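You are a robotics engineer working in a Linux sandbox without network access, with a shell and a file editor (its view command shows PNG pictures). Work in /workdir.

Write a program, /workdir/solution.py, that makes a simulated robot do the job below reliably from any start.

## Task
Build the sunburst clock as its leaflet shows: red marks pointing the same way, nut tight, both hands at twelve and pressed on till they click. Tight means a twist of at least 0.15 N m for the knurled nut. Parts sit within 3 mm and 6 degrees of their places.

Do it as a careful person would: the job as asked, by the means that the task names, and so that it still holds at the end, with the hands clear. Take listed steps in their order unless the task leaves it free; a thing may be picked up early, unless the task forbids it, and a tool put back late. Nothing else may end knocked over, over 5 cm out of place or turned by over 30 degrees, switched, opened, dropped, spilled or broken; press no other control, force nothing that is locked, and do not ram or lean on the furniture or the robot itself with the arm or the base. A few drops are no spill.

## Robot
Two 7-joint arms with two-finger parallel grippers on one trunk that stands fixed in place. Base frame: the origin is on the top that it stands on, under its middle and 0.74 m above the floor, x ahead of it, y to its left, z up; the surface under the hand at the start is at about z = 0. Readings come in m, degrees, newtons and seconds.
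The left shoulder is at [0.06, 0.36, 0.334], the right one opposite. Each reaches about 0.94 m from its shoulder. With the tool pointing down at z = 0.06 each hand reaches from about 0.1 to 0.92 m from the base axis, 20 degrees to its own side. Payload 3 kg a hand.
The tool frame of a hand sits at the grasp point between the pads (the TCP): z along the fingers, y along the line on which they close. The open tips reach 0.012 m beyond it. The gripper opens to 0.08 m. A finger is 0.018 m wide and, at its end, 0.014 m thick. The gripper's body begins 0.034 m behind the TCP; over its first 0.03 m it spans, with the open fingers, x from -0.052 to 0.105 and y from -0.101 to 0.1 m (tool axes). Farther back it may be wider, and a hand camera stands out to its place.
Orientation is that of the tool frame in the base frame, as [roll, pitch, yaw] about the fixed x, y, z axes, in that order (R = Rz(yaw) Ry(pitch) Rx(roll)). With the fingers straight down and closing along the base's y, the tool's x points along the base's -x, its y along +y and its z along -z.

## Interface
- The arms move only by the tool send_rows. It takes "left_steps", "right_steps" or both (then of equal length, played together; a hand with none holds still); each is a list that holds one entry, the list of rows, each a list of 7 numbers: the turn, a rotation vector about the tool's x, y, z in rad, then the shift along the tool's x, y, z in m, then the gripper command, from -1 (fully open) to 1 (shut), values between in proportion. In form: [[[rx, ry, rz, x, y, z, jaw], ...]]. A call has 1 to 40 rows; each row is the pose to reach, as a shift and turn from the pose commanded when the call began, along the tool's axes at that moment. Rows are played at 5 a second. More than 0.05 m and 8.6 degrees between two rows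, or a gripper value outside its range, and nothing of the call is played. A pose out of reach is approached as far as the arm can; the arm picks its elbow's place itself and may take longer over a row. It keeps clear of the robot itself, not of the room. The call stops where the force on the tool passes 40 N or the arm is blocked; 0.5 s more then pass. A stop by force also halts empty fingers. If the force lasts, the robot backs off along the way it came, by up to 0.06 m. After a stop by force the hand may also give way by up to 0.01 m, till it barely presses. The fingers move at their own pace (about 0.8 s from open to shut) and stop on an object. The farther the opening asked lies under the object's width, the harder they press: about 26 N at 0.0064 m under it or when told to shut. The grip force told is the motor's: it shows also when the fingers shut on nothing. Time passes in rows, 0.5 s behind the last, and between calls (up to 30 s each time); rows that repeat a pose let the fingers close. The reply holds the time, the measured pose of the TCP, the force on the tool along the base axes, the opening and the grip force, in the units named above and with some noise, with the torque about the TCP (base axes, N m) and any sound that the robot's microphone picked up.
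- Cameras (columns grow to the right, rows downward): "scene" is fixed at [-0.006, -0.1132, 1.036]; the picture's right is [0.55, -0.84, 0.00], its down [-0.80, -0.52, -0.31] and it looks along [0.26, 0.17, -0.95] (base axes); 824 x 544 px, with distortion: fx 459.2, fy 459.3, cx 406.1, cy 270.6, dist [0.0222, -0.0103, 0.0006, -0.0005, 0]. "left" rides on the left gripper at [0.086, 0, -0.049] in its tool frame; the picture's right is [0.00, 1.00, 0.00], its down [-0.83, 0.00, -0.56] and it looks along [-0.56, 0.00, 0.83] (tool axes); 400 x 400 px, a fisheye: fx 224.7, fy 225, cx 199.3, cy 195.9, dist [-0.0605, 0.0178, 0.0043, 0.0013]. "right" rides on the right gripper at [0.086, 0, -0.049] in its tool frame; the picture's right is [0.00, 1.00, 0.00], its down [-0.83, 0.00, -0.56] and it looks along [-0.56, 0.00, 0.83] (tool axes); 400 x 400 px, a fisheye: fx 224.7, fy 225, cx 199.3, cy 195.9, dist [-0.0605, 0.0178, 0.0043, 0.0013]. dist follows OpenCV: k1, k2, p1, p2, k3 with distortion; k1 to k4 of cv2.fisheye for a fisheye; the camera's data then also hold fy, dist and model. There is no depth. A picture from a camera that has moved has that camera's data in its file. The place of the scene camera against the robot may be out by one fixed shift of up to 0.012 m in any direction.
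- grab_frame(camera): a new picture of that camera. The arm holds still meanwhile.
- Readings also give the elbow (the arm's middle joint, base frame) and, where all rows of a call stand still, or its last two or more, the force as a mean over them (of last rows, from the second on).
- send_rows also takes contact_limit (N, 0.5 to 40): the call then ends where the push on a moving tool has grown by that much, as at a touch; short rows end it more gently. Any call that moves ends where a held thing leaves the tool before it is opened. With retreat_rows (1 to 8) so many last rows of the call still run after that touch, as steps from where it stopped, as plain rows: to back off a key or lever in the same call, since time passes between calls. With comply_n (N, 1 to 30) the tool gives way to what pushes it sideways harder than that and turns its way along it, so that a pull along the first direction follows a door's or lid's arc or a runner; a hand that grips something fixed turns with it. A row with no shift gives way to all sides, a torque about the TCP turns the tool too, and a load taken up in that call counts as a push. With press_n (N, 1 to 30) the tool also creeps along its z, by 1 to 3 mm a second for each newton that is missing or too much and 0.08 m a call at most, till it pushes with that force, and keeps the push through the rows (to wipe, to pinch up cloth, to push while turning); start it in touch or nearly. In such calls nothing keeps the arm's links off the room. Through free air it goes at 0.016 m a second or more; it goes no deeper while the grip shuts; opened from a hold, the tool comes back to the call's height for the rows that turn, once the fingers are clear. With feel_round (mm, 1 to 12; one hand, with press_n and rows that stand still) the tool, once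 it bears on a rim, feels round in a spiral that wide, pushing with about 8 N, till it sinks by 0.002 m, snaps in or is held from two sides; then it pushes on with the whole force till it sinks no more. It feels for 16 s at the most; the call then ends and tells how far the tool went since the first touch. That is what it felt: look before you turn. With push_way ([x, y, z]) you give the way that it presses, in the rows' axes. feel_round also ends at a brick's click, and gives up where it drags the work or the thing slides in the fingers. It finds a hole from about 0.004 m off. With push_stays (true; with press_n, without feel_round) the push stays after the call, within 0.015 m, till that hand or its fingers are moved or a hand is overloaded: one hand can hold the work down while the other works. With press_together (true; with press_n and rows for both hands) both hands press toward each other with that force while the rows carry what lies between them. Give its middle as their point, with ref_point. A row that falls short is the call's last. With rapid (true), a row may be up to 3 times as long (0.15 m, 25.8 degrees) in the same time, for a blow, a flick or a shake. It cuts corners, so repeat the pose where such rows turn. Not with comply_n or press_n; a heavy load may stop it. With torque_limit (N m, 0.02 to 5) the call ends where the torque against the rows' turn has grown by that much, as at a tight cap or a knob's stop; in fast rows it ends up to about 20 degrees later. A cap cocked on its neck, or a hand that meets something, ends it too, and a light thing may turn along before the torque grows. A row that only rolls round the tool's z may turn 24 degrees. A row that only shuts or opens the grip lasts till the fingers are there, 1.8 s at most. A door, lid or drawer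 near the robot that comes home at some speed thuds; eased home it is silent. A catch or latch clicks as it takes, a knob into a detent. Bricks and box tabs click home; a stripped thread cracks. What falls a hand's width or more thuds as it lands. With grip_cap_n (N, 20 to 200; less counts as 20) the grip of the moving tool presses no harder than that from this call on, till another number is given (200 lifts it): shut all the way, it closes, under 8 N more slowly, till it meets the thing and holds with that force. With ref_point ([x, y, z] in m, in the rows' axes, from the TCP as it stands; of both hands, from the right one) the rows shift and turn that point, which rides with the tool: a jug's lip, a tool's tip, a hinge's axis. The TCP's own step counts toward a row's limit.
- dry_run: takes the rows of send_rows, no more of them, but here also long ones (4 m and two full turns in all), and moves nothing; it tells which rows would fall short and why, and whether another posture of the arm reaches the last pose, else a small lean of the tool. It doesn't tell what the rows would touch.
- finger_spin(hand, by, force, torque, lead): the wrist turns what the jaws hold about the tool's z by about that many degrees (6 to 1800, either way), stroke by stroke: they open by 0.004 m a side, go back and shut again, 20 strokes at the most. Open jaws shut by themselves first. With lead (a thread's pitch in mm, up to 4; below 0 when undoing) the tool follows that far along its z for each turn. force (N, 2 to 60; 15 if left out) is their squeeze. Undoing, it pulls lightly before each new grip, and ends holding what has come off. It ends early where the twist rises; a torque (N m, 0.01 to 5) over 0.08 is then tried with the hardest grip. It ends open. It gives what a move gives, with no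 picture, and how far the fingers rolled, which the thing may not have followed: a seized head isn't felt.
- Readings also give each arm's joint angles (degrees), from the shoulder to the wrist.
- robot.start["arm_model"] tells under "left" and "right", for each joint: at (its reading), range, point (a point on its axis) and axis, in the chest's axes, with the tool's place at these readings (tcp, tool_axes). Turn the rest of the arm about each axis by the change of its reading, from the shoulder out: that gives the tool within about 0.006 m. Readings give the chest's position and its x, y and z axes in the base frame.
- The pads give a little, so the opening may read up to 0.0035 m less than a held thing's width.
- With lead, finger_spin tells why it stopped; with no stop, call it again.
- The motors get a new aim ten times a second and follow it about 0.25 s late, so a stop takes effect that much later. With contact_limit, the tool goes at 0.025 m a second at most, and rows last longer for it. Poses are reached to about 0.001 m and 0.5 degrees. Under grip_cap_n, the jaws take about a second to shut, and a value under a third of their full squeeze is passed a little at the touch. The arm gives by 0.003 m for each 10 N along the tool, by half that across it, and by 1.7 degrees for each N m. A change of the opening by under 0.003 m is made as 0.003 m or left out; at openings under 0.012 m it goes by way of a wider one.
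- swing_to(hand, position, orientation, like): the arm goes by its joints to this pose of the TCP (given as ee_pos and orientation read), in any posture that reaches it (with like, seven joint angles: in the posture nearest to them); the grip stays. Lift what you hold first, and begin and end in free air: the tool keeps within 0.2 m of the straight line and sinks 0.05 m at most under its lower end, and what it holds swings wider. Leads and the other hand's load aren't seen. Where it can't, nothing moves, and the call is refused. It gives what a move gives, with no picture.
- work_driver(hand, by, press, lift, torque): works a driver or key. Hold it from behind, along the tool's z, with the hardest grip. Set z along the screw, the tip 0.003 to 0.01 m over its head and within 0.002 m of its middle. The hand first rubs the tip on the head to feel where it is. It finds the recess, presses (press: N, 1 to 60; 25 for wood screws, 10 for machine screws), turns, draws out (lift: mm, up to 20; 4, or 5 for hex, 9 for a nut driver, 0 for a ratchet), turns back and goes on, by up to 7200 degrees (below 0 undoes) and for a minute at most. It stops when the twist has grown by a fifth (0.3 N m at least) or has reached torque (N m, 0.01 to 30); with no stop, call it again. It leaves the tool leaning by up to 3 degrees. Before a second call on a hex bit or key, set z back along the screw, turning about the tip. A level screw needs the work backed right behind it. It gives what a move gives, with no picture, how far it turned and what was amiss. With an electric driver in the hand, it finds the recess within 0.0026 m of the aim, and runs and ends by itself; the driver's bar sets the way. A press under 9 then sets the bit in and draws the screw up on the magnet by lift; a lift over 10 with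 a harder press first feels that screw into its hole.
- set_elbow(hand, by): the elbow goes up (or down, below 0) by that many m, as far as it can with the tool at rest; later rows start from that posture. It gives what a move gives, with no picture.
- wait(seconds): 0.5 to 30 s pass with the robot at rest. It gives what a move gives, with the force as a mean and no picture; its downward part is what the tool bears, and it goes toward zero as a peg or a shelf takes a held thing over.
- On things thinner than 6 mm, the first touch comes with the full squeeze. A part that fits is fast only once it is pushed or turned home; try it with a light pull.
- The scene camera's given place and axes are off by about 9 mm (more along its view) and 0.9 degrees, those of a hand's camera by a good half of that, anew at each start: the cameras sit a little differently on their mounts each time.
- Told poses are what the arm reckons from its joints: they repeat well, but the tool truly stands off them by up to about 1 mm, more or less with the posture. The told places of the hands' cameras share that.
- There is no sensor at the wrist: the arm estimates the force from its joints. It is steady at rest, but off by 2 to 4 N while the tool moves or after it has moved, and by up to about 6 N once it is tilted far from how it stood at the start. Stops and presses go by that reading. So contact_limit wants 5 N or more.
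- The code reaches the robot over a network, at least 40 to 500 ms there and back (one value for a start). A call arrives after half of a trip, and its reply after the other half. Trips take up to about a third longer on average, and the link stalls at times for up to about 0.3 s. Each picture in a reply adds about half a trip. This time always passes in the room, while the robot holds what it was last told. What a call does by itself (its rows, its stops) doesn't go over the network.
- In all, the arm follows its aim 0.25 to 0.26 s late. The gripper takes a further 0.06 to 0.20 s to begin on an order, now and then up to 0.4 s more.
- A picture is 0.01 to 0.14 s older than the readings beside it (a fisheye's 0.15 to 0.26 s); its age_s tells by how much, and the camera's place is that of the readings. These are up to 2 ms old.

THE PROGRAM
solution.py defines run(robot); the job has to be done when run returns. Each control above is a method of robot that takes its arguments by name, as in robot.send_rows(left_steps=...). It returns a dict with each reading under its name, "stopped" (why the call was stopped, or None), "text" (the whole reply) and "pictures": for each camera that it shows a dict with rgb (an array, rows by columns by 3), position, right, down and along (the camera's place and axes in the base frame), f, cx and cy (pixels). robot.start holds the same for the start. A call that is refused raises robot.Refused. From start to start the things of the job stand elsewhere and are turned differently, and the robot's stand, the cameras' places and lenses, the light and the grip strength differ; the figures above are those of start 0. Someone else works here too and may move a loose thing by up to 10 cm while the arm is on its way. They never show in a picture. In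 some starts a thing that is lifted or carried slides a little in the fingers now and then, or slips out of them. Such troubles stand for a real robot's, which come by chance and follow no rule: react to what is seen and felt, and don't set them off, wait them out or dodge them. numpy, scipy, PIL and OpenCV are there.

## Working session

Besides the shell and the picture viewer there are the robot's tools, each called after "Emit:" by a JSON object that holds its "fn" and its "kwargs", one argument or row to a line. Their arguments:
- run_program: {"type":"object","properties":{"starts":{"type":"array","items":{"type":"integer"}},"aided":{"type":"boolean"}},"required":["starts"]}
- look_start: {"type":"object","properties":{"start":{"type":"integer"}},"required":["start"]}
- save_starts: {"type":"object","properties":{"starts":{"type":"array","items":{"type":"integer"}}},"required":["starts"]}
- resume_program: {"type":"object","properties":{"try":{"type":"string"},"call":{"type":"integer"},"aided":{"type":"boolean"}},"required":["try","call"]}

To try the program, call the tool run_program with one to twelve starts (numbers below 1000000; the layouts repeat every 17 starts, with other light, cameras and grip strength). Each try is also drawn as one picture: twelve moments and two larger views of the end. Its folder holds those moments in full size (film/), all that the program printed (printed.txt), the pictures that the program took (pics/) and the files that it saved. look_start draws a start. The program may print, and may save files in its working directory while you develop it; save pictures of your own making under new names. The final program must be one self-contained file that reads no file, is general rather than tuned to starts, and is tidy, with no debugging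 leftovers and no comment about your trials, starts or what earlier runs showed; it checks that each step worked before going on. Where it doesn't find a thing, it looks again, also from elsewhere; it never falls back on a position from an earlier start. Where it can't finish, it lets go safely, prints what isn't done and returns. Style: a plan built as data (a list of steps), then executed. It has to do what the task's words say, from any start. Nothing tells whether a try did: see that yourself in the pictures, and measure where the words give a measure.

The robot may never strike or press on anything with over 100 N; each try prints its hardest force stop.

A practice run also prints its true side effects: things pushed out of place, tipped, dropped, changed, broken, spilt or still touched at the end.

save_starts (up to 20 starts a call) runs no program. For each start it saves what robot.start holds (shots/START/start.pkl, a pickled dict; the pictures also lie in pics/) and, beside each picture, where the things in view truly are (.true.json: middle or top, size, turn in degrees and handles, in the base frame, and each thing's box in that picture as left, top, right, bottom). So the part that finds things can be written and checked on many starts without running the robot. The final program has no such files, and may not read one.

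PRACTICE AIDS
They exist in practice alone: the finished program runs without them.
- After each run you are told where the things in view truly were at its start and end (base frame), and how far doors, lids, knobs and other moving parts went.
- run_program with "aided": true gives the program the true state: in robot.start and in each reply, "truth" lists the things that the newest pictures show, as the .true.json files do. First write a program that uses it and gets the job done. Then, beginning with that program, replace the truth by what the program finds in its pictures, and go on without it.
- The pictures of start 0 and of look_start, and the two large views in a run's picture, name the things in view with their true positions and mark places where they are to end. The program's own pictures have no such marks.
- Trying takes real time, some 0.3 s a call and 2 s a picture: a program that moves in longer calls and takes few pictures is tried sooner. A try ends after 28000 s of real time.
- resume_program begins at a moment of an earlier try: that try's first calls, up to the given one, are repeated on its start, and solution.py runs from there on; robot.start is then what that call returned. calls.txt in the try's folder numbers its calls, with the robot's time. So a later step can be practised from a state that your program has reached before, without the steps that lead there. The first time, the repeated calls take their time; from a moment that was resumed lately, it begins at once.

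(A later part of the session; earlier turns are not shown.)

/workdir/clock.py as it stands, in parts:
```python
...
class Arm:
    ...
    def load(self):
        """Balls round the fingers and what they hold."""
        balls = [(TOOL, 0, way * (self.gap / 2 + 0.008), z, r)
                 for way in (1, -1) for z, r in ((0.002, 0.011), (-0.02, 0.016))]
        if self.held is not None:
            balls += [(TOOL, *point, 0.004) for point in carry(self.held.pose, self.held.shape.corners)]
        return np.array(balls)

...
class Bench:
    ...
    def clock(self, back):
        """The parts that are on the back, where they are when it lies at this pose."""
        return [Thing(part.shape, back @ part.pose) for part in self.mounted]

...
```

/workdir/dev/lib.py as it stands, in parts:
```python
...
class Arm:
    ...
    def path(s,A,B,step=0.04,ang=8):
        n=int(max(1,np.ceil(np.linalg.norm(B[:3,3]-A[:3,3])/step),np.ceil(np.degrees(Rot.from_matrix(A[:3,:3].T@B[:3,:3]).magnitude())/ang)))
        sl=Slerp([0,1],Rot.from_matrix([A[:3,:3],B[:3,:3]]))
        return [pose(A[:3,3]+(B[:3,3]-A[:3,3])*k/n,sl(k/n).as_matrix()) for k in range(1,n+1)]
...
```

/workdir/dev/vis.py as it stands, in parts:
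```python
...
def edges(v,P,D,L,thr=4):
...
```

```bash
cd /workdir && cat > dev/t24b.py <<'E'
import pickle,collections,numpy as np
np.set_printoptions(precision=2,suppress=True,linewidth=200)
rows=[]
for p in'01': rows+=pickle.load(open(f'/workdir/dev/t24_{p}.pkl','rb'))
import sys; sys.path.insert(0,'/workdir'); import clock
L={s.name:len(s.edges.bulge) for s,_ in clock.KIT}
def cur(r): n=r[5][:,0].sum(); return r[4]*min(2.2*n/L[r[1]],1)
def full(r): n=r[5][:,0].sum(); return r[4]*min(n/L[r[1]],1)
def damp(r): return r[5][:,1].sum()/(r[5][:,0].sum()+L[r[1]]*.5)
def near2(r):
    p=r[5][r[5][:,0]>L[r[1]]*.3]; p=p[np.argsort(p[:,3])][:2]; return p[:,1].sum()/max(p[:,0].sum(),L[r[1]])
def best2(r):
    p=r[5]; q=p[:,1]/np.maximum(p[:,0],L[r[1]]*.6); return np.sort(q)[-2:].mean()
def wd(r):
    p=r[5]; w=(.4/p[:,3])**4; return (w*p[:,1]).sum()/((w*p[:,0]).sum()+L[r[1]]*.15)
S=dict(cur=cur,full=full,damp=damp,near2=near2,best2=best2,wd=wd)
print(len({r[0] for r in rows}),list(S))
for name in L:
    R=[r for r in rows if r[1]==name]; T=[r for r in R if r[3]<8]; Fa=[r for r in R if r[3]>20]
    print(name,len(T),len(Fa))
    for k,f in S.items():
        m=[]
        for run in {r[0] for r in R}:
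            t=sorted([f(r) for r in T if r[0]==run])[::-1]; c=3 if 'ray' in name else 1
            m.append((t[c-1] if len(t)>=c else 0)-max([f(r) for r in Fa if r[0]==run],default=0))
        print('   ',k,'true',np.percentile([f(r) for r in T],(0,10,50)),'false',np.percentile([f(r) for r in Fa] or [0],(100,95,50)),'margins',np.sort(m)[:5])
E
python3 dev/t24b.py; grep -h "take .* hand" runs/05[01]*/log.txt | awk 'NR%2==0' | sed 's/.*take//' | cut -c1-90 | head -40
```

```text
14 ['cur', 'full', 'damp', 'near2', 'best2', 'wd']
dial 14 0
    cur true [0.67 0.71 0.83] false [0. 0. 0.] margins [0.67 0.7  0.74 0.79 0.81]
    full true [0.67 0.71 0.83] false [0. 0. 0.] margins [0.67 0.7  0.74 0.79 0.81]
    damp true [0.55 0.58 0.67] false [0. 0. 0.] margins [0.55 0.58 0.6  0.6  0.61]
    near2 true [0.71 0.77 0.84] false [0. 0. 0.] margins [0.71 0.77 0.78 0.78 0.78]
    best2 true [0.63 0.65 0.72] false [0. 0. 0.] margins [0.63 0.65 0.67 0.68 0.69]
    wd true [0.62 0.64 0.73] false [0. 0. 0.] margins [0.62 0.64 0.65 0.66 0.68]
nut 14 70
    cur true [0.69 0.73 0.86] false [0.42 0.37 0.27] margins [0.29 0.32 0.41 0.45 0.46]
    full true [0.69 0.73 0.86] false [0.42 0.37 0.27] margins [0.29 0.32 0.41 0.45 0.46]
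    damp true [0.59 0.61 0.74] false [0.34 0.31 0.22] margins [0.25 0.28 0.35 0.36 0.39]
    near2 true [0.51 0.73 0.91] false [0.47 0.43 0.26] margins [0.04 0.28 0.32 0.39 0.41]
    best2 true [0.85 0.87 0.93] false [0.48 0.47 0.33] margins [0.4  0.44 0.46 0.47 0.48]
    wd true [0.65 0.67 0.79] false [0.36 0.34 0.23] margins [0.31 0.33 0.38 0.39 0.39]
minute hand 14 70
    cur true [0.57 0.69 0.76] false [0.59 0.55 0.36] margins [0.13 0.14 0.15 0.19 0.2 ]
    full true [0.57 0.64 0.73] false [0.59 0.55 0.36] margins [0.03 0.13 0.14 0.15 0.2 ]
    damp true [0.48 0.53 0.64] false [0.51 0.48 0.31] margins [-0.01  0.11  0.13  0.14  0.17]
    near2 true [0.46 0.63 0.76] false [0.59 0.56 0.35] margins [-0.02  0.05  0.09  0.1   0.15]
    best2 true [0.39 0.73 0.79] false [0.63 0.6  0.43] margins [-0.23  0.14  0.16  0.2   0.23]
    wd true [0.54 0.58 0.69] false [0.53 0.51 0.31] margins [0.05 0.11 0.13 0.13 0.14]
hour hand 14 70
    cur true [0.55 0.62 0.76] false [0.54 0.5  0.36] margins [0.15 0.15 0.2  0.22 0.23]
    full true [0.55 0.62 0.76] false [0.54 0.5  0.36] margins [0.15 0.15 0.2  0.22 0.23]
    damp true [0.49 0.55 0.65] false [0.48 0.43 0.3 ] margins [0.14 0.16 0.19 0.2  0.21]
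    near2 true [0.41 0.72 0.79] false [0.52 0.5  0.36] margins [-0.12  0.23  0.24  0.27  0.27]
    best2 true [0.76 0.78 0.82] false [0.59 0.54 0.42] margins [0.19 0.23 0.25 0.28 0.28]
    wd true [0.53 0.62 0.71] false [0.5  0.46 0.3 ] margins [0.1  0.22 0.22 0.23 0.25]
long brown ray 42 154
    cur true [0.63 0.68 0.77] false [0.58 0.52 0.33] margins [0.11 0.15 0.17 0.2  0.21]
    full true [0.63 0.68 0.77] false [0.58 0.5  0.33] margins [0.15 0.17 0.17 0.2  0.21]
    damp true [0.52 0.57 0.63] false [0.47 0.41 0.26] margins [0.12 0.13 0.14 0.15 0.19]
    near2 true [0.47 0.75 0.85] false [0.6  0.51 0.32] margins [0.09 0.15 0.16 0.21 0.24]
    best2 true [0.74 0.79 0.83] false [0.56 0.5  0.33] margins [0.22 0.23 0.25 0.29 0.29]
    wd true [0.49 0.66 0.73] false [0.52 0.44 0.28] margins [0.16 0.21 0.21 0.23 0.24]
short teal ray 42 154
    cur true [0.52 0.67 0.75] false [0.57 0.51 0.39] margins [0.08 0.13 0.14 0.17 0.18]
    full true [0.52 0.67 0.75] false [0.56 0.5  0.38] margins [0.09 0.13 0.17 0.19 0.2 ]
    damp true [0.43 0.55 0.64] false [0.48 0.41 0.31] margins [0.07 0.12 0.14 0.15 0.17]
    near2 true [0.46 0.73 0.87] false [0.58 0.51 0.38] margins [0.05 0.12 0.2  0.22 0.29]
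    best2 true [0.57 0.77 0.86] false [0.56 0.52 0.39] margins [0.09 0.2  0.2  0.21 0.23]
    wd true [0.47 0.61 0.74] false [0.5  0.42 0.31] margins [0.1  0.13 0.14 0.2  0.22]
 hour hand q=0.93 n=44 d=[ 1.05 -0.25  0.    0.02 -0.32  0.19] at=[ 278.22 -169.72    0.47
 minute hand q=0.90 n=68 d=[-0.23 -0.44 -0.    0.02 -0.04  0.18] at=[ 382.62 -410.97   -0.
 hour hand q=0.96 n=53 d=[-0.18 -0.4   0.    0.03  0.12 -0.4 ] at=[267.25 -89.71   0.21]
 minute hand q=0.98 n=53 d=[ 1.27  0.75  0.    0.   -0.02  0.68] at=[ 254.57 -321.28    0.
 hour hand q=0.69 n=55 d=[-1.74 -0.2   0.    0.    0.13 -0.28] at=[ 342.33 -217.8    -0.1 
 minute hand q=0.96 n=68 d=[-0.78 -0.03 -0.    0.03 -0.07 -0.44] at=[ 293.64 -355.     -0.
 hour hand q=0.93 n=55 d=[-0.49  0.03  0.   -0.01  0.05  0.48] at=[ 334.12 -210.62    0.38
 minute hand q=0.93 n=68 d=[-0.5  -0.67 -0.    0.02 -0.1  -0.05] at=[ 448.2  -267.39    0.
 hour hand q=0.87 n=31 d=[ 0.77  0.12  0.    0.   -0.05  0.56] at=[ 247.71 -305.26   -0.24
 minute hand q=0.94 n=68 d=[-0.1   0.06 -0.   -0.04 -0.08 -0.5 ] at=[ 294.53 -409.94    0.
 hour hand q=0.85 n=54 d=[-0.   -0.52 -0.   -0.04  0.01  0.14] at=[   7.34 -134.8     0.19
 minute hand q=0.93 n=68 d=[-0.77 -0.01 -0.   -0.01 -0.07 -0.29] at=[ 283.86 -365.65    0.
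 hour hand q=0.81 n=54 d=[-1.37 -0.51  0.   -0.    0.16  0.36] at=[236.88 -91.77   0.51]
 minute hand q=0.76 n=67 d=[-0.87  0.12 -0.    0.02 -0.1  -0.12] at=[ 407.46 -142.55    0.
 hour hand q=0.92 n=50 d=[ 0.11 -0.32  0.   -0.05  0.09  0.4 ] at=[ 256.25 -186.7     0.67
 minute hand q=0.95 n=56 d=[ 0.15 -0.05  0.   -0.03  0.02  0.18] at=[ 277.78 -283.49    0.
 hour hand q=0.47 n=53 d=[-0.34  0.28  0.   -0.01  0.02 -0.02] at=[ 265.87 -153.83   -0.06
 minute hand q=0.93 n=140 d=[ 0.78  0.01 -0.   -0.   -0.01  0.04] at=[ 289.67 -263.92   -0
 hour hand q=0.96 n=112 d=[ 0.02  0.05  0.    0.    0.   -0.03] at=[ 383.02 -276.03    0.2
 minute hand q=0.91 n=140 d=[ 0.44 -0.06 -0.    0.01 -0.   -0.02] at=[ 250.72 -390.48    0
 hour hand q=0.94 n=112 d=[-0.57  0.01  0.    0.    0.01 -0.  ] at=[102.24 -53.27   0.31]
 minute hand q=0.93 n=121 d=[-0.63 -0.19  0.   -0.   -0.01  0.11] at=[ 206.91 -310.54    0
 hour hand q=0.96 n=112 d=[ 0.22  0.01  0.    0.   -0.01  0.03] at=[ 151.63 -165.31    0.2
 minute hand q=0.94 n=140 d=[ 0.66  0.02 -0.    0.   -0.01 -0.04] at=[ 316.99 -262.11   -0
 hour hand q=0.91 n=98 d=[-0.4  -0.03  0.   -0.   -0.01  0.08] at=[ 278.68 -169.22    0.34
 minute hand q=0.94 n=140 d=[ 0.38  0.   -0.   -0.   -0.01  0.06] at=[ 382.08 -410.79   -0
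 hour hand q=0.87 n=112 d=[ 1.15  0.1  -0.    0.    0.   -0.17] at=[ 173.81 -132.91    0.8
 hour hand q=0.95 n=112 d=[-0.07 -0.12  0.    0.   -0.    0.07] at=[265.6  -90.52   0.08]
 minute hand q=0.95 n=140 d=[ 0.7   0.08 -0.   -0.   -0.   -0.03] at=[ 411.79 -227.25    0
 hour hand q=0.76 n=112 d=[ 0.92  0.36 -0.    0.   -0.01  0.17] at=[ 384.93 -246.02   -0.4
 minute hand q=0.86 n=140 d=[ 1.59  0.46 -0.    0.   -0.   -0.1 ] at=[ 146.69 -209.78   -0
 hour hand q=0.96 n=112 d=[ 0.23 -0.07 -0.    0.01  0.    0.05] at=[ 246.1  -565.6     0.3
 minute hand q=0.96 n=140 d=[ 0.8  -0.14 -0.    0.   -0.01  0.05] at=[ 122.86 -638.27    0
 hour hand q=0.91 n=112 d=[ 0.9   0.18 -0.   -0.01 -0.   -0.05] at=[ 340.78 -216.47    0.0
 minute hand q=0.94 n=140 d=[ 1.2   0.15 -0.   -0.   -0.01 -0.02] at=[ 292.58 -355.11    0
 hour hand q=0.96 n=112 d=[ 0.33 -0.09 -0.    0.   -0.01  0.02] at=[ 334.93 -209.99    0.3
 minute hand q=0.94 n=140 d=[ 0.71  0.   -0.    0.   -0.01 -0.14] at=[ 448.07 -266.44    0
```

```bash
cd /workdir && wc -l src/*.py && cat src/a_geom.py src/b_shapes.py
```

```text
   81 src/a_geom.py
  164 src/b_shapes.py
  250 src/c_view.py
  297 src/d_kin.py
  164 src/e_arm.py
  245 src/f_bench.py
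  294 src/g_grip.py
  377 src/h_job.py
   32 src/i_plan.py
 1904 total
"""Builds the sunburst clock: rays, dial, nut and hands, in the order of its leaflet.

Every part is found by matching its known outline against the pictures of the hand
cameras, which are first calibrated on the clock back. Lengths are in m, angles in degrees.
"""
from collections import namedtuple
from contextlib import contextmanager
from itertools import chain, combinations_with_replacement, islice, product

import cv2
import numpy as np
from numpy.linalg import inv, norm
from scipy.spatial.transform import Rotation

MM = 0.001
SIDES = ("right", "left")


class Setback(Exception):
    """A step did not work out as planned; it may be tried again."""


# ---------------------------------------------------------------- poses

def pose(position=(0, 0, 0), axes=np.eye(3)):
    result = np.eye(4)
    result[:3, :3], result[:3, 3] = axes, position
    return result


def turn(axis, degrees):
    return pose(axes=Rotation.from_euler(axis, degrees, degrees=True).as_matrix())


def shift(x=0.0, y=0.0, z=0.0):
    return pose((x, y, z))


def twist(vector):
    """The pose of a shift (first three numbers) and a rotation vector (last three, rad)."""
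    return pose(vector[:3], Rotation.from_rotvec(vector[3:]).as_matrix())


def untwist(frame):
    return np.r_[frame[:3, 3], Rotation.from_matrix(frame[:3, :3]).as_rotvec()]


def carry(frame, points):
    return np.asarray(points) @ frame[:3, :3].T + frame[:3, 3]


def heading(frame):
    return np.degrees(np.arctan2(frame[1, 0], frame[0, 0]))


def lean(frame):
    return np.degrees(np.arccos(np.clip(frame[2, 2], -1, 1)))


def angle_of(frame):
    return np.degrees(norm(untwist(frame)[3:]))


def apart(a, b):
    return norm(a[:2, 3] - b[:2, 3])


def wrap(degrees):
    return (degrees + 180) % 360 - 180


def level(frame, z):
    """The same place and heading, lying flat at height z."""
    return shift(frame[0, 3], frame[1, 3], z) @ turn("z", heading(frame))


def downward(yaw=0.0, tilt=0.0):
    """Fingers down with the camera looking toward yaw; a positive tilt raises the camera."""
    return turn("z", yaw) @ turn("y", 180 + tilt)


# ---------------------------------------------------------------- the parts' shapes

# Weights on log(red, green, blue) that are higher inside an outline than outside it.
TONES = {"gold": (0.5, 0.45, -0.8), "red": (1.0, -1.0, 0.0), "teal": (-0.9, 0.7, 0.2),
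         "brown": (1.6, -3.25, 1.6), "grey": (-1.0, -0.2, 0.9), "dark": (-0.4, -0.3, -0.1),
         "black": (-0.55, -0.2, 0.35), "paper": (-0.9, 0.0, 1.4)}
ALWAYS, NEAR, FAR = 0, 1, -1
CELL = 0.5 * MM

# Short pieces of outline, three points each, with the inside on their left.
Edges = namedtuple("Edges", "points tangents bulge facing tone")


def circle(radius, x=0.0, y=0.0):
    angles = np.linspace(0, 2 * np.pi, 181)
    return np.c_[x + radius * np.cos(angles), y + radius * np.sin(angles)]


def mirrored(*half):
    """A closed outline from its left half, given from the front to the rear."""
    left = np.array(half, float)
    return np.vstack([left, left[::-1] * [1, -1], left[:1]])


def spun(outline, degrees):
    return np.asarray(outline, float) @ turn("z", degrees)[:2, :2].T


class Shape:
    """A part's outlines and heights, drawn in mm. Its x axis is the way that it points."""

    def __init__(self, name, pitch, reach, symmetry=1):
        self.name, self.pitch, self.symmetry = name, pitch, symmetry
        self.reach = reach * MM
        self.edges = None
        self.tops = np.zeros((int(2 * self.reach / CELL) + 1,) * 2, np.float32)
        self.corners = np.zeros((0, 3))

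    def line(self, path, z, tone, facing=ALWAYS, bulge=0.0):
        path = np.c_[np.asarray(path, float), np.broadcast_to(z, len(path))]
        lengths = np.r_[0, norm(np.diff(path, axis=0), axis=1).cumsum()]
        count = max(round(lengths[-1] / self.pitch), 10 if np.allclose(path[0], path[-1]) else 2)
        marks = (np.arange(3 * count) + 0.5) / (3 * count) * lengths[-1]

        def along(where):
            return np.stack([np.interp(where, lengths, axis) for axis in path.T], 1).reshape(count, 3, 3)

        tangents = along(marks + lengths[-1] / count / 6) - along(marks - lengths[-1] / count / 6)
        tangents /= norm(tangents, axis=2, keepdims=True)
        keep = (tangents[:, 0] * tangents[:, 2]).sum(1) > 0.85
        new = Edges(along(marks)[keep] * MM, tangents[keep],
                    *(np.full(keep.sum(), value) for value in (bulge * MM, facing, tone)))
        self.edges = new if self.edges is None else Edges(*map(np.concatenate, zip(self.edges, new)))

    def fill(self, outline, top):
        cells = (np.asarray(outline) * MM + self.reach) / CELL
        cv2.fillPoly(self.tops, [np.round(cells * 16).astype(np.int32)], top * MM, shift=4)
        self.corners = np.vstack([self.corners, np.c_[outline, np.zeros(len(outline))][::1 + len(outline) // 12] * MM])

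    def prism(self, outline, bottom, top, tone):
        self.line(outline, top, tone, FAR)
        self.line(outline, bottom, tone, NEAR)
        self.fill(outline, top)

    def top_at(self, points):
        cells = np.round((points[..., :2] + self.reach) / CELL).astype(int).clip(0, len(self.tops) - 1)
        return self.tops[cells[..., 1], cells[..., 0]]

    def hides(self, points, eye):
        """Which of these points, given in the part's frame, lie behind it when seen from the eye."""
        sight = (eye - points) / np.maximum(eye[2] - points[:, 2:], 1e-3)
        low = np.maximum(-points[:, 2:], 0) + 0.6 * MM
        rises = low + np.linspace(0, 1, 24) ** 1.5 * np.maximum(self.tops.max() - points[:, 2:] - low, 0)
        probes = points[:, None] + sight[:, None] * rises[..., None]
        return (probes[..., 2] < self.top_at(probes)).any(1)


def back_shape():
    shape = Shape("clock back", 5, 146)
    shape.line(circle(58.2), 18, "grey", FAR)
    for outline in (circle(100.4), circle(90.8)[::-1]):
        shape.line(outline, 18, "gold", FAR)
        shape.line(outline, 14.5, "gold", NEAR)
    for way in (1, -1):
        shape.line([(140, 1.8 * way), (100, 31.3 * way)][::way], 17.5, "red")
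    shape.fill(mirrored((142, 0), (100, 31)), 18)
    for angle in range(30, 360, 60):
        shape.line(spun(circle(0.01, 132.8), angle), 13.5, "gold", bulge=6.8)
        shape.fill(spun(circle(6.8, 132.8), angle), 10)
        for span, way in product(((62, 87), (103, 122)), (1, -1)):
            shape.line(spun([(x, 0) for x in span[::way]], angle), 13.5, "gold", bulge=1.75)
    for radius, top in ((58, 18), (7, 28), (4, 38), (2.5, 48), (1.5, 56)):
        shape.fill(circle(radius), top)
    return shape


def ray_shape(name, tip, tone):
    """Its origin is at its widest place."""
    shape = Shape(name, 4, 76)
    shape.prism(mirrored((tip, 4.5), (0, 13.4), (-60, 7.5)), 0, 8, tone)
    for x in (-48, 7):
        shape.line(circle(2.6, x), 8, "dark")
    return shape


def dial_shape():
    shape = Shape("dial", 4, 60)
    shape.line(circle(55), 10.6, "gold", FAR, bulge=2)
    shape.line(circle(57), 0, "gold", NEAR)
    shape.line(circle(53)[::-1], 3, "gold", NEAR)
    shape.line(mirrored((49.5, 0), (34, 8.3)), 3, "red")
    for angle, way in product(range(30, 360, 30), (1, -1)):
        shape.line(spun([(40, -way), (49, -way)][::way], angle), 3, "dark")
    shape.fill(circle(57), 13)
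    shape.fill(circle(53), 3)
    return shape


def nut_shape():
    shape = Shape("nut", 3, 16, symmetry=360)
    shape.prism(circle(12.85), 0, 7.8, "gold")
    shape.line(circle(4.1), 8.4, "dark")
    return shape


def hand_shape(name, tip, waist, root, hole):
    shape = Shape(name, 2, 53)
    blade = mirrored((tip, 0), waist, (6, root))
    for side in (blade[:3], blade[3:6]):
        shape.line(side, 0.5, "black")
    shape.fill(blade, 1)
    shape.prism(circle(5.9)[12:-12], 0, 8.8, "black")
    shape.line(circle(hole), 9, "dark")
    return shape


def leaflet_shape():
    """Its origin is the middle of its foot, and it leans along x."""
    shape = Shape("leaflet", 12, 215)
    shape.line([(0, 210), (0, -210)], 0, "paper")
    run = 1 / np.tan(np.radians(LEAFLET_SLOPE))
    for way in (1, -1):
        heights = np.array([4.0, 100])[::way]
        shape.line([(z * run, -210 * way) for z in heights], heights, "paper")
    return shape


LEAFLET_WIDTH, LEAFLET_HEIGHT, LEAFLET_SLOPE = 0.42, 0.265, 62.0
BACK, DIAL, NUT, LEAFLET = back_shape(), dial_shape(), nut_shape(), leaflet_shape()
BROWN_RAY = ray_shape("long brown ray", 72, "brown")
TEAL_RAY = ray_shape("short teal ray", 44, "teal")
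HOUR_HAND = hand_shape("hour hand", 34.8, (21, 5.0), 2.4, 2.5)
MINUTE_HAND = hand_shape("minute hand", 50.5, (31, 3.45), 2.2, 1.55)
RAYS, HANDS = (BROWN_RAY, TEAL_RAY), (HOUR_HAND, MINUTE_HAND)
SMALL = (NUT, *HANDS)


class Thing:
    """A part and where it is."""

    def __init__(self, shape, where, quality=1.0):
        self.shape, self.pose, self.quality = shape, where, quality
```

```bash
cd /workdir && cat src/c_view.py
```

```text
# ---------------------------------------------------------------- pictures

CAMERA = pose((0.086, 0, -0.049), np.array([[0, -0.8267, -0.5626], [1, 0, 0], [0, -0.5626, 0.8267]]))
PICTURE_RADIUS = 226


class Mount:
    """How a hand camera truly sits, against the place that is told for it."""

    def __init__(self):
        self.error = np.eye(4)
        self.calibrated = False


def camera_at(place, yaw, tilt):
    """The tool pose that puts the camera at this place."""
    return shift(*place) @ downward(yaw, tilt) @ shift(*-CAMERA[:3, 3])


def camera_on(target, distance, yaw, tilt):
    """The tool pose that has the target in the middle of the picture."""
    return camera_at(target - distance * (downward(yaw, tilt) @ CAMERA)[:3, 2], yaw, tilt)


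def unit(vectors):
    return vectors / np.maximum(norm(vectors, axis=-1, keepdims=True), 1e-12)


def log_colour(colours):
    return np.log(np.maximum(colours, 0) + 10)


def gripper_boxes(gap):
    """Lowest and highest corners, in the tool's frame, of the boxes that cover the gripper."""
    boxes = [[(-0.05, -0.11, -0.2), (0.031, 0.11, -0.033)]]
    for way, (wide, thick, low, high) in product((1, -1), ((0.01, 0.016, -0.02, 0.0125), (0.012, 0.03, -0.04, -0.01))):
        boxes.append(np.sort([(-wide, way * (gap / 2 + 0.001), low), (wide, way * (gap / 2 + thick), high)], 0))
    return np.array(boxes)


class View:
    """One picture of a hand camera."""

    def __init__(self, picture, mount, gap, held=None):
        self.mount, self.gap, self.held = mount, gap, held
        axes = np.stack([picture["right"], picture["down"], picture["along"]], 1)
        self.told = pose(picture["position"], Rotation.from_matrix(axes).as_matrix())
        self.tool = self.told @ inv(CAMERA)
        self.image = cv2.GaussianBlur(np.asarray(picture["rgb"], np.float32), (0, 0), 0.6)
        self.centre = np.array([picture["cx"], picture["cy"]])
        self.focal = np.array([picture["f"], picture["fy"]])
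        self.lens = [*picture["dist"][3::-1], 1.0]

    @property
    def camera(self):
        return self.told @ self.mount.error

    def pixels(self, points, camera=None):
        local = carry(inv(self.camera if camera is None else camera), points)
        angle = np.arctan2(norm(local[..., :2], axis=-1), local[..., 2])
        return self.centre + self.focal * unit(local[..., :2]) * (angle * np.polyval(self.lens, angle ** 2))[..., None]

    def colours(self, pixels):
        """The colours at a two-dimensional array of pixels."""
        return cv2.remap(self.image, pixels.astype(np.float32), None, cv2.INTER_CUBIC)

    def shows(self, points):
        """Which points lie within the picture and not behind the gripper."""
        pixels = self.pixels(points)
        seen = ((pixels > 4) & (pixels < np.array(self.image.shape[1::-1]) - 5)).all(-1)
        seen &= norm(pixels - self.centre, axis=-1) < PICTURE_RADIUS
        eye = carry(inv(self.tool), self.camera[:3, 3])
        sight = carry(inv(self.tool), points) - eye + 1e-9
        doubt = 0.0 if self.mount.calibrated else 0.006
        for low, high in gripper_boxes(self.gap):
            a, b = (low - doubt - eye) / sight, (high + doubt - eye) / sight
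            seen &= np.minimum(a, b).max(-1).clip(0) > np.maximum(a, b).min(-1).clip(None, 1)
        return seen


# ---------------------------------------------------------------- fitting an outline

PROFILE_STEP = 0.25
WEAKEST_EDGE = 0.07
# A piece of outline does not count if it is seen end on (sine of the angle), or if all round it is white.
END_ON, WASHED_OUT = 0.22, 190

# Pieces of the outline, their points in the part's frame, where each was seen, and its normal there.
Matches = namedtuple("Matches", "pieces points pixels normals found")


def match_edges(view, shape, where, reach, covers):
    """Looks for each visible piece of the outline within reach pixels of where it should be."""
    edges, eye = shape.edges, carry(inv(where), view.camera[:3, 3])
    outward = unit(np.cross(edges.tangents, eye - edges.points))
    points = edges.points + outward * edges.bulge[:, None, None]
    wall = np.cross(edges.tangents[:, 1], (0, 0, 1))
    keep = edges.facing * (wall * (eye - points[:, 1])).sum(1) >= 0
    keep &= norm(np.cross(edges.tangents[:, 1], unit(eye - points[:, 1])), axis=1) > END_ON
    keep &= ~shape.hides(points[:, 1] + wall * 0.8 * MM, eye)
    for side in (-1, 1):
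        probes = carry(where, points[:, 1 + side] + outward[:, 1] * (side + 0.5) * 0.6 * MM)
        keep &= view.shows(probes)
        for cover in covers:
            local, lens = carry(inv(cover.pose), probes), carry(inv(cover.pose), view.camera[:3, 3])
            keep &= ~cover.shape.hides(local, lens)
            if shape in HANDS and cover.shape in HANDS:
                # A black outline does not show in front of a black part either.
                beyond = lens + (local - lens) * lens[2] / (lens[2] - local[:, 2:])
                keep &= ~cover.shape.hides(beyond, lens) | (edges.tone != "black")
    points, count = points[keep], keep.sum()
    if not count:
        return Matches(np.zeros(0, int), np.zeros((0, 3)), np.zeros((0, 2)), np.zeros((0, 2)), np.zeros(0, bool))

    pixels = view.pixels(carry(where, points))
    along = unit(view.pixels(carry(where, points + 1e-5 * edges.tangents[keep])) - pixels)
    normals = np.stack([-along[..., 1], along[..., 0]], -1)
    offsets = np.arange(-reach - 2.5, reach + 2.6, PROFILE_STEP)
    profiles = view.colours((pixels[:, :, None] + normals[:, :, None] * offsets[:, None]).reshape(3 * count, -1, 2))
    profiles = profiles.reshape(count, 3, -1, 3).mean(1)

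    rows, logs = np.arange(count), log_colour(profiles)
    tones = np.array([TONES[tone] for tone in edges.tone[keep]])
    contrasts = logs[:, 5:-15] - logs[:, 15:-5]
    steps = np.einsum("nkc,nc->nk", contrasts, tones)
    if shape in RAYS:
        # Where glare takes their colour away, a contrast of any kind will do.
        pale = steps.max(1) < 2 * WEAKEST_EDGE
        steps[pale] = np.maximum(steps, 0.4 * norm(contrasts, axis=2))[pale]
    best = (steps * np.exp(-0.4 * (offsets[10:-10] / reach) ** 2)).argmax(1)
    near = profiles[rows[:, None], best[:, None] + np.arange(21)]
    slopes = np.einsum("nkc,nc->nk", near[:, :-6] - near[:, 6:], near[:, 5] - near[:, 15])
    peak = slopes[:, 1:-1].argmax(1) + 1
    a, b, c = (slopes[rows, peak + k] for k in (-1, 0, 1))
    offset = offsets[best + peak + 3] + PROFILE_STEP * np.clip((a - c) / np.minimum(a - 2 * b + c, -1e-6) / 2, -1, 1)
    found = (steps[rows, best] > WEAKEST_EDGE) & (b >= a) & (b >= c)
    matches = (np.flatnonzero(keep), points[:, 1], pixels[:, 1] + normals[:, 1] * offset[:, None], normals[:, 1], found)
    telling = found | (profiles.min((1, 2)) < WASHED_OUT)
    return Matches(*(column[telling] for column in matches))


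def misfit(view, matches, where, camera=None):
    """How many pixels each edge that was found lies off the outline."""
    off = view.pixels(carry(where, matches.points), camera) - matches.pixels
    return (off * matches.normals).sum(1)[matches.found]


def settle(residuals, spread, start, scale):
    """Robust least squares for numbers that are expected within spread of zero."""
    x = np.array(start, float)
    for _ in range(4):
        off = residuals(x)
        rates = np.stack([residuals(x + 1e-6 * step) - off for step in np.eye(len(x))], 1) / 1e-6
        weighted = rates.T / (scale ** 2 + off ** 2) / 2
        x -= np.linalg.solve(weighted @ rates + np.diag(spread ** -2.0), weighted @ off + x / spread ** 2)
    return x


def leeway(across, up, tilt, spin):
    """How far a pose may be off: across and up in mm, tilt and spin in degrees."""
    return np.r_[np.array([across, across, up]) * MM, np.radians([tilt, tilt, spin])]


def fit(shape, views, guess, spread, reach=4.0, covers=lambda view, where: (), carrier=lambda view: np.eye(4)):
    """The part near a guessed pose; its quality is the share of its visible outline that was found."""
    x = np.zeros(6)
    for span in [r for r in (12.0, 8.0, 6.0, 4.0, 3.0, 2.0, 1.5, 1.5) if r <= reach]:
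        places = [carrier(view) @ guess for view in views]
        matches = [match_edges(view, shape, place @ twist(x), span, covers(view, place @ twist(x)))
                   for view, place in zip(views, places)]

        def residuals(change):
            moved = twist(change)
            return np.concatenate([misfit(v, m, p @ moved) for v, m, p in zip(views, matches, places)])

        x = settle(residuals, spread, x, span / 4)
    visible = sum(len(m.found) for m in matches)
    quality = (abs(residuals(x)) < 0.8).sum() / max(visible, len(shape.edges.bulge) / 6)
    thing = Thing(shape, guess @ twist(x), quality)
    thing.matches = matches
    return thing


def calibrate(views, backs):
    """The mount's error and the back's pose that explain all views, and how many pixels the worst is off."""
    mount = views[0].mount
    first, x = level(backs[0].pose, 0.0), np.zeros(12)
    matches = [back.matches[0] for back in backs]

    def misfits(change):
        where = first @ twist(change[6:])
        return [misfit(view, m, where, view.told @ mount.error @ twist(change[:6])) for view, m in zip(views, matches)]

    for scale in (8.0, 2.0, 0.5, 0.4):
        x = settle(lambda change: np.concatenate(misfits(change)),
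                   np.r_[leeway(8, 8, 1, 1), leeway(20, 1, 0.3, 3)], x, scale)
    return mount.error @ twist(x[:6]), first @ twist(x[6:]), max(np.median(abs(off)) for off in misfits(x))


# ---------------------------------------------------------------- searching the table

DIRECTIONS = 16
ROSE = np.array([(np.cos(a), np.sin(a)) for a in np.arange(DIRECTIONS) * 2 * np.pi / DIRECTIONS], np.float32)


def edge_evidence(view, grid, z, tone, facing):
    """For each direction and each place at height z: how much it looks like such an edge, and if it is seen."""
    points = np.dstack([grid, np.full(grid.shape[:2], z)])
    pixels = view.pixels(points)
    shade = cv2.GaussianBlur(log_colour(view.colours(pixels)) @ np.float32(TONES[tone]), (0, 0), 0.8)
    slope = -np.dstack(np.gradient(shade))
    stretch = 1 / np.maximum(norm(np.gradient(pixels, axis=0), axis=2), 0.3).clip(None, 1)
    size = norm(slope, axis=2) + 1e-6
    strength = np.clip(size * stretch / 0.04 - 0.4, 0, 1)
    agreement = np.clip((slope @ ROSE.T) / size[..., None] * 5 - 3.8, 0, 1) * strength[..., None]
    agreement = cv2.blur(cv2.dilate(agreement.astype(np.float32), np.ones((3, 3))), (3, 3))
    seen = view.shows(points)[..., None] & (facing * ((view.camera[:2, 3] - grid) @ ROSE.T) >= 0)
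    return np.moveaxis([(agreement - 0.35) * seen, seen], -1, 1).astype(np.float32)


def search(shape, views, centre, extent, z, cell, count, headings=None, vacant=lambda places: True):
    """The likeliest poses of a part that lies flat at height z, within extent of the centre."""
    edges = shape.edges
    pick = np.linspace(0, len(edges.bulge) - 1, min(len(edges.bulge), 160)).astype(int)
    outward = unit(np.cross(edges.tangents[pick, 1], (0, 0, 1)))
    points = edges.points[pick, 1] + outward * edges.bulge[pick, None]
    layers = list(zip(np.round(points[:, 2] / (2 * cell)) * 2 * cell + z, edges.tone[pick], edges.facing[pick]))
    radius = norm(points[:, :2], axis=1).max()
    border, size = int(radius / cell) + 2, (np.broadcast_to(extent, 2) / cell).astype(int)
    grid = np.dstack(np.meshgrid(*(c + np.arange(-n - border, n + border + 1) * cell
                                   for c, n in zip(centre, size)), indexing="ij"))
    evidence = {}
    for layer in set(layers):
        votes, voters = sum(edge_evidence(view, grid, *layer) for view in views)
        evidence[layer] = votes / np.maximum(voters, 1) ** 0.75
    best, best_heading = np.full(2 * size + 1, -np.inf), np.zeros(2 * size + 1)
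    for angle in np.arange(*(headings or (0, 360 / shape.symmetry)), np.degrees(2 * cell / radius)):
        cells = np.round(spun(points[:, :2], angle) / cell).astype(int) + border
        ways = (spun(outward[:, :2], angle) @ ROSE.T).argmax(1)
        score = np.zeros(best.shape, np.float32)
        for layer, (i, j), way in zip(layers, cells, ways):
            score += evidence[layer][way, i:i + best.shape[0], j:j + best.shape[1]]
        best_heading[score > best] = angle
        best = np.maximum(best, score)
    grid = grid[border:-border, border:-border]
    peaks = np.argwhere((best > 0) & (best == cv2.dilate(best, np.ones((9, 9)))) & vacant(grid))
    peaks = peaks[np.argsort(-best[tuple(peaks.T)])][:count]
    return [shift(*grid[i, j], z) @ turn("z", best_heading[i, j]) for i, j in peaks]
```

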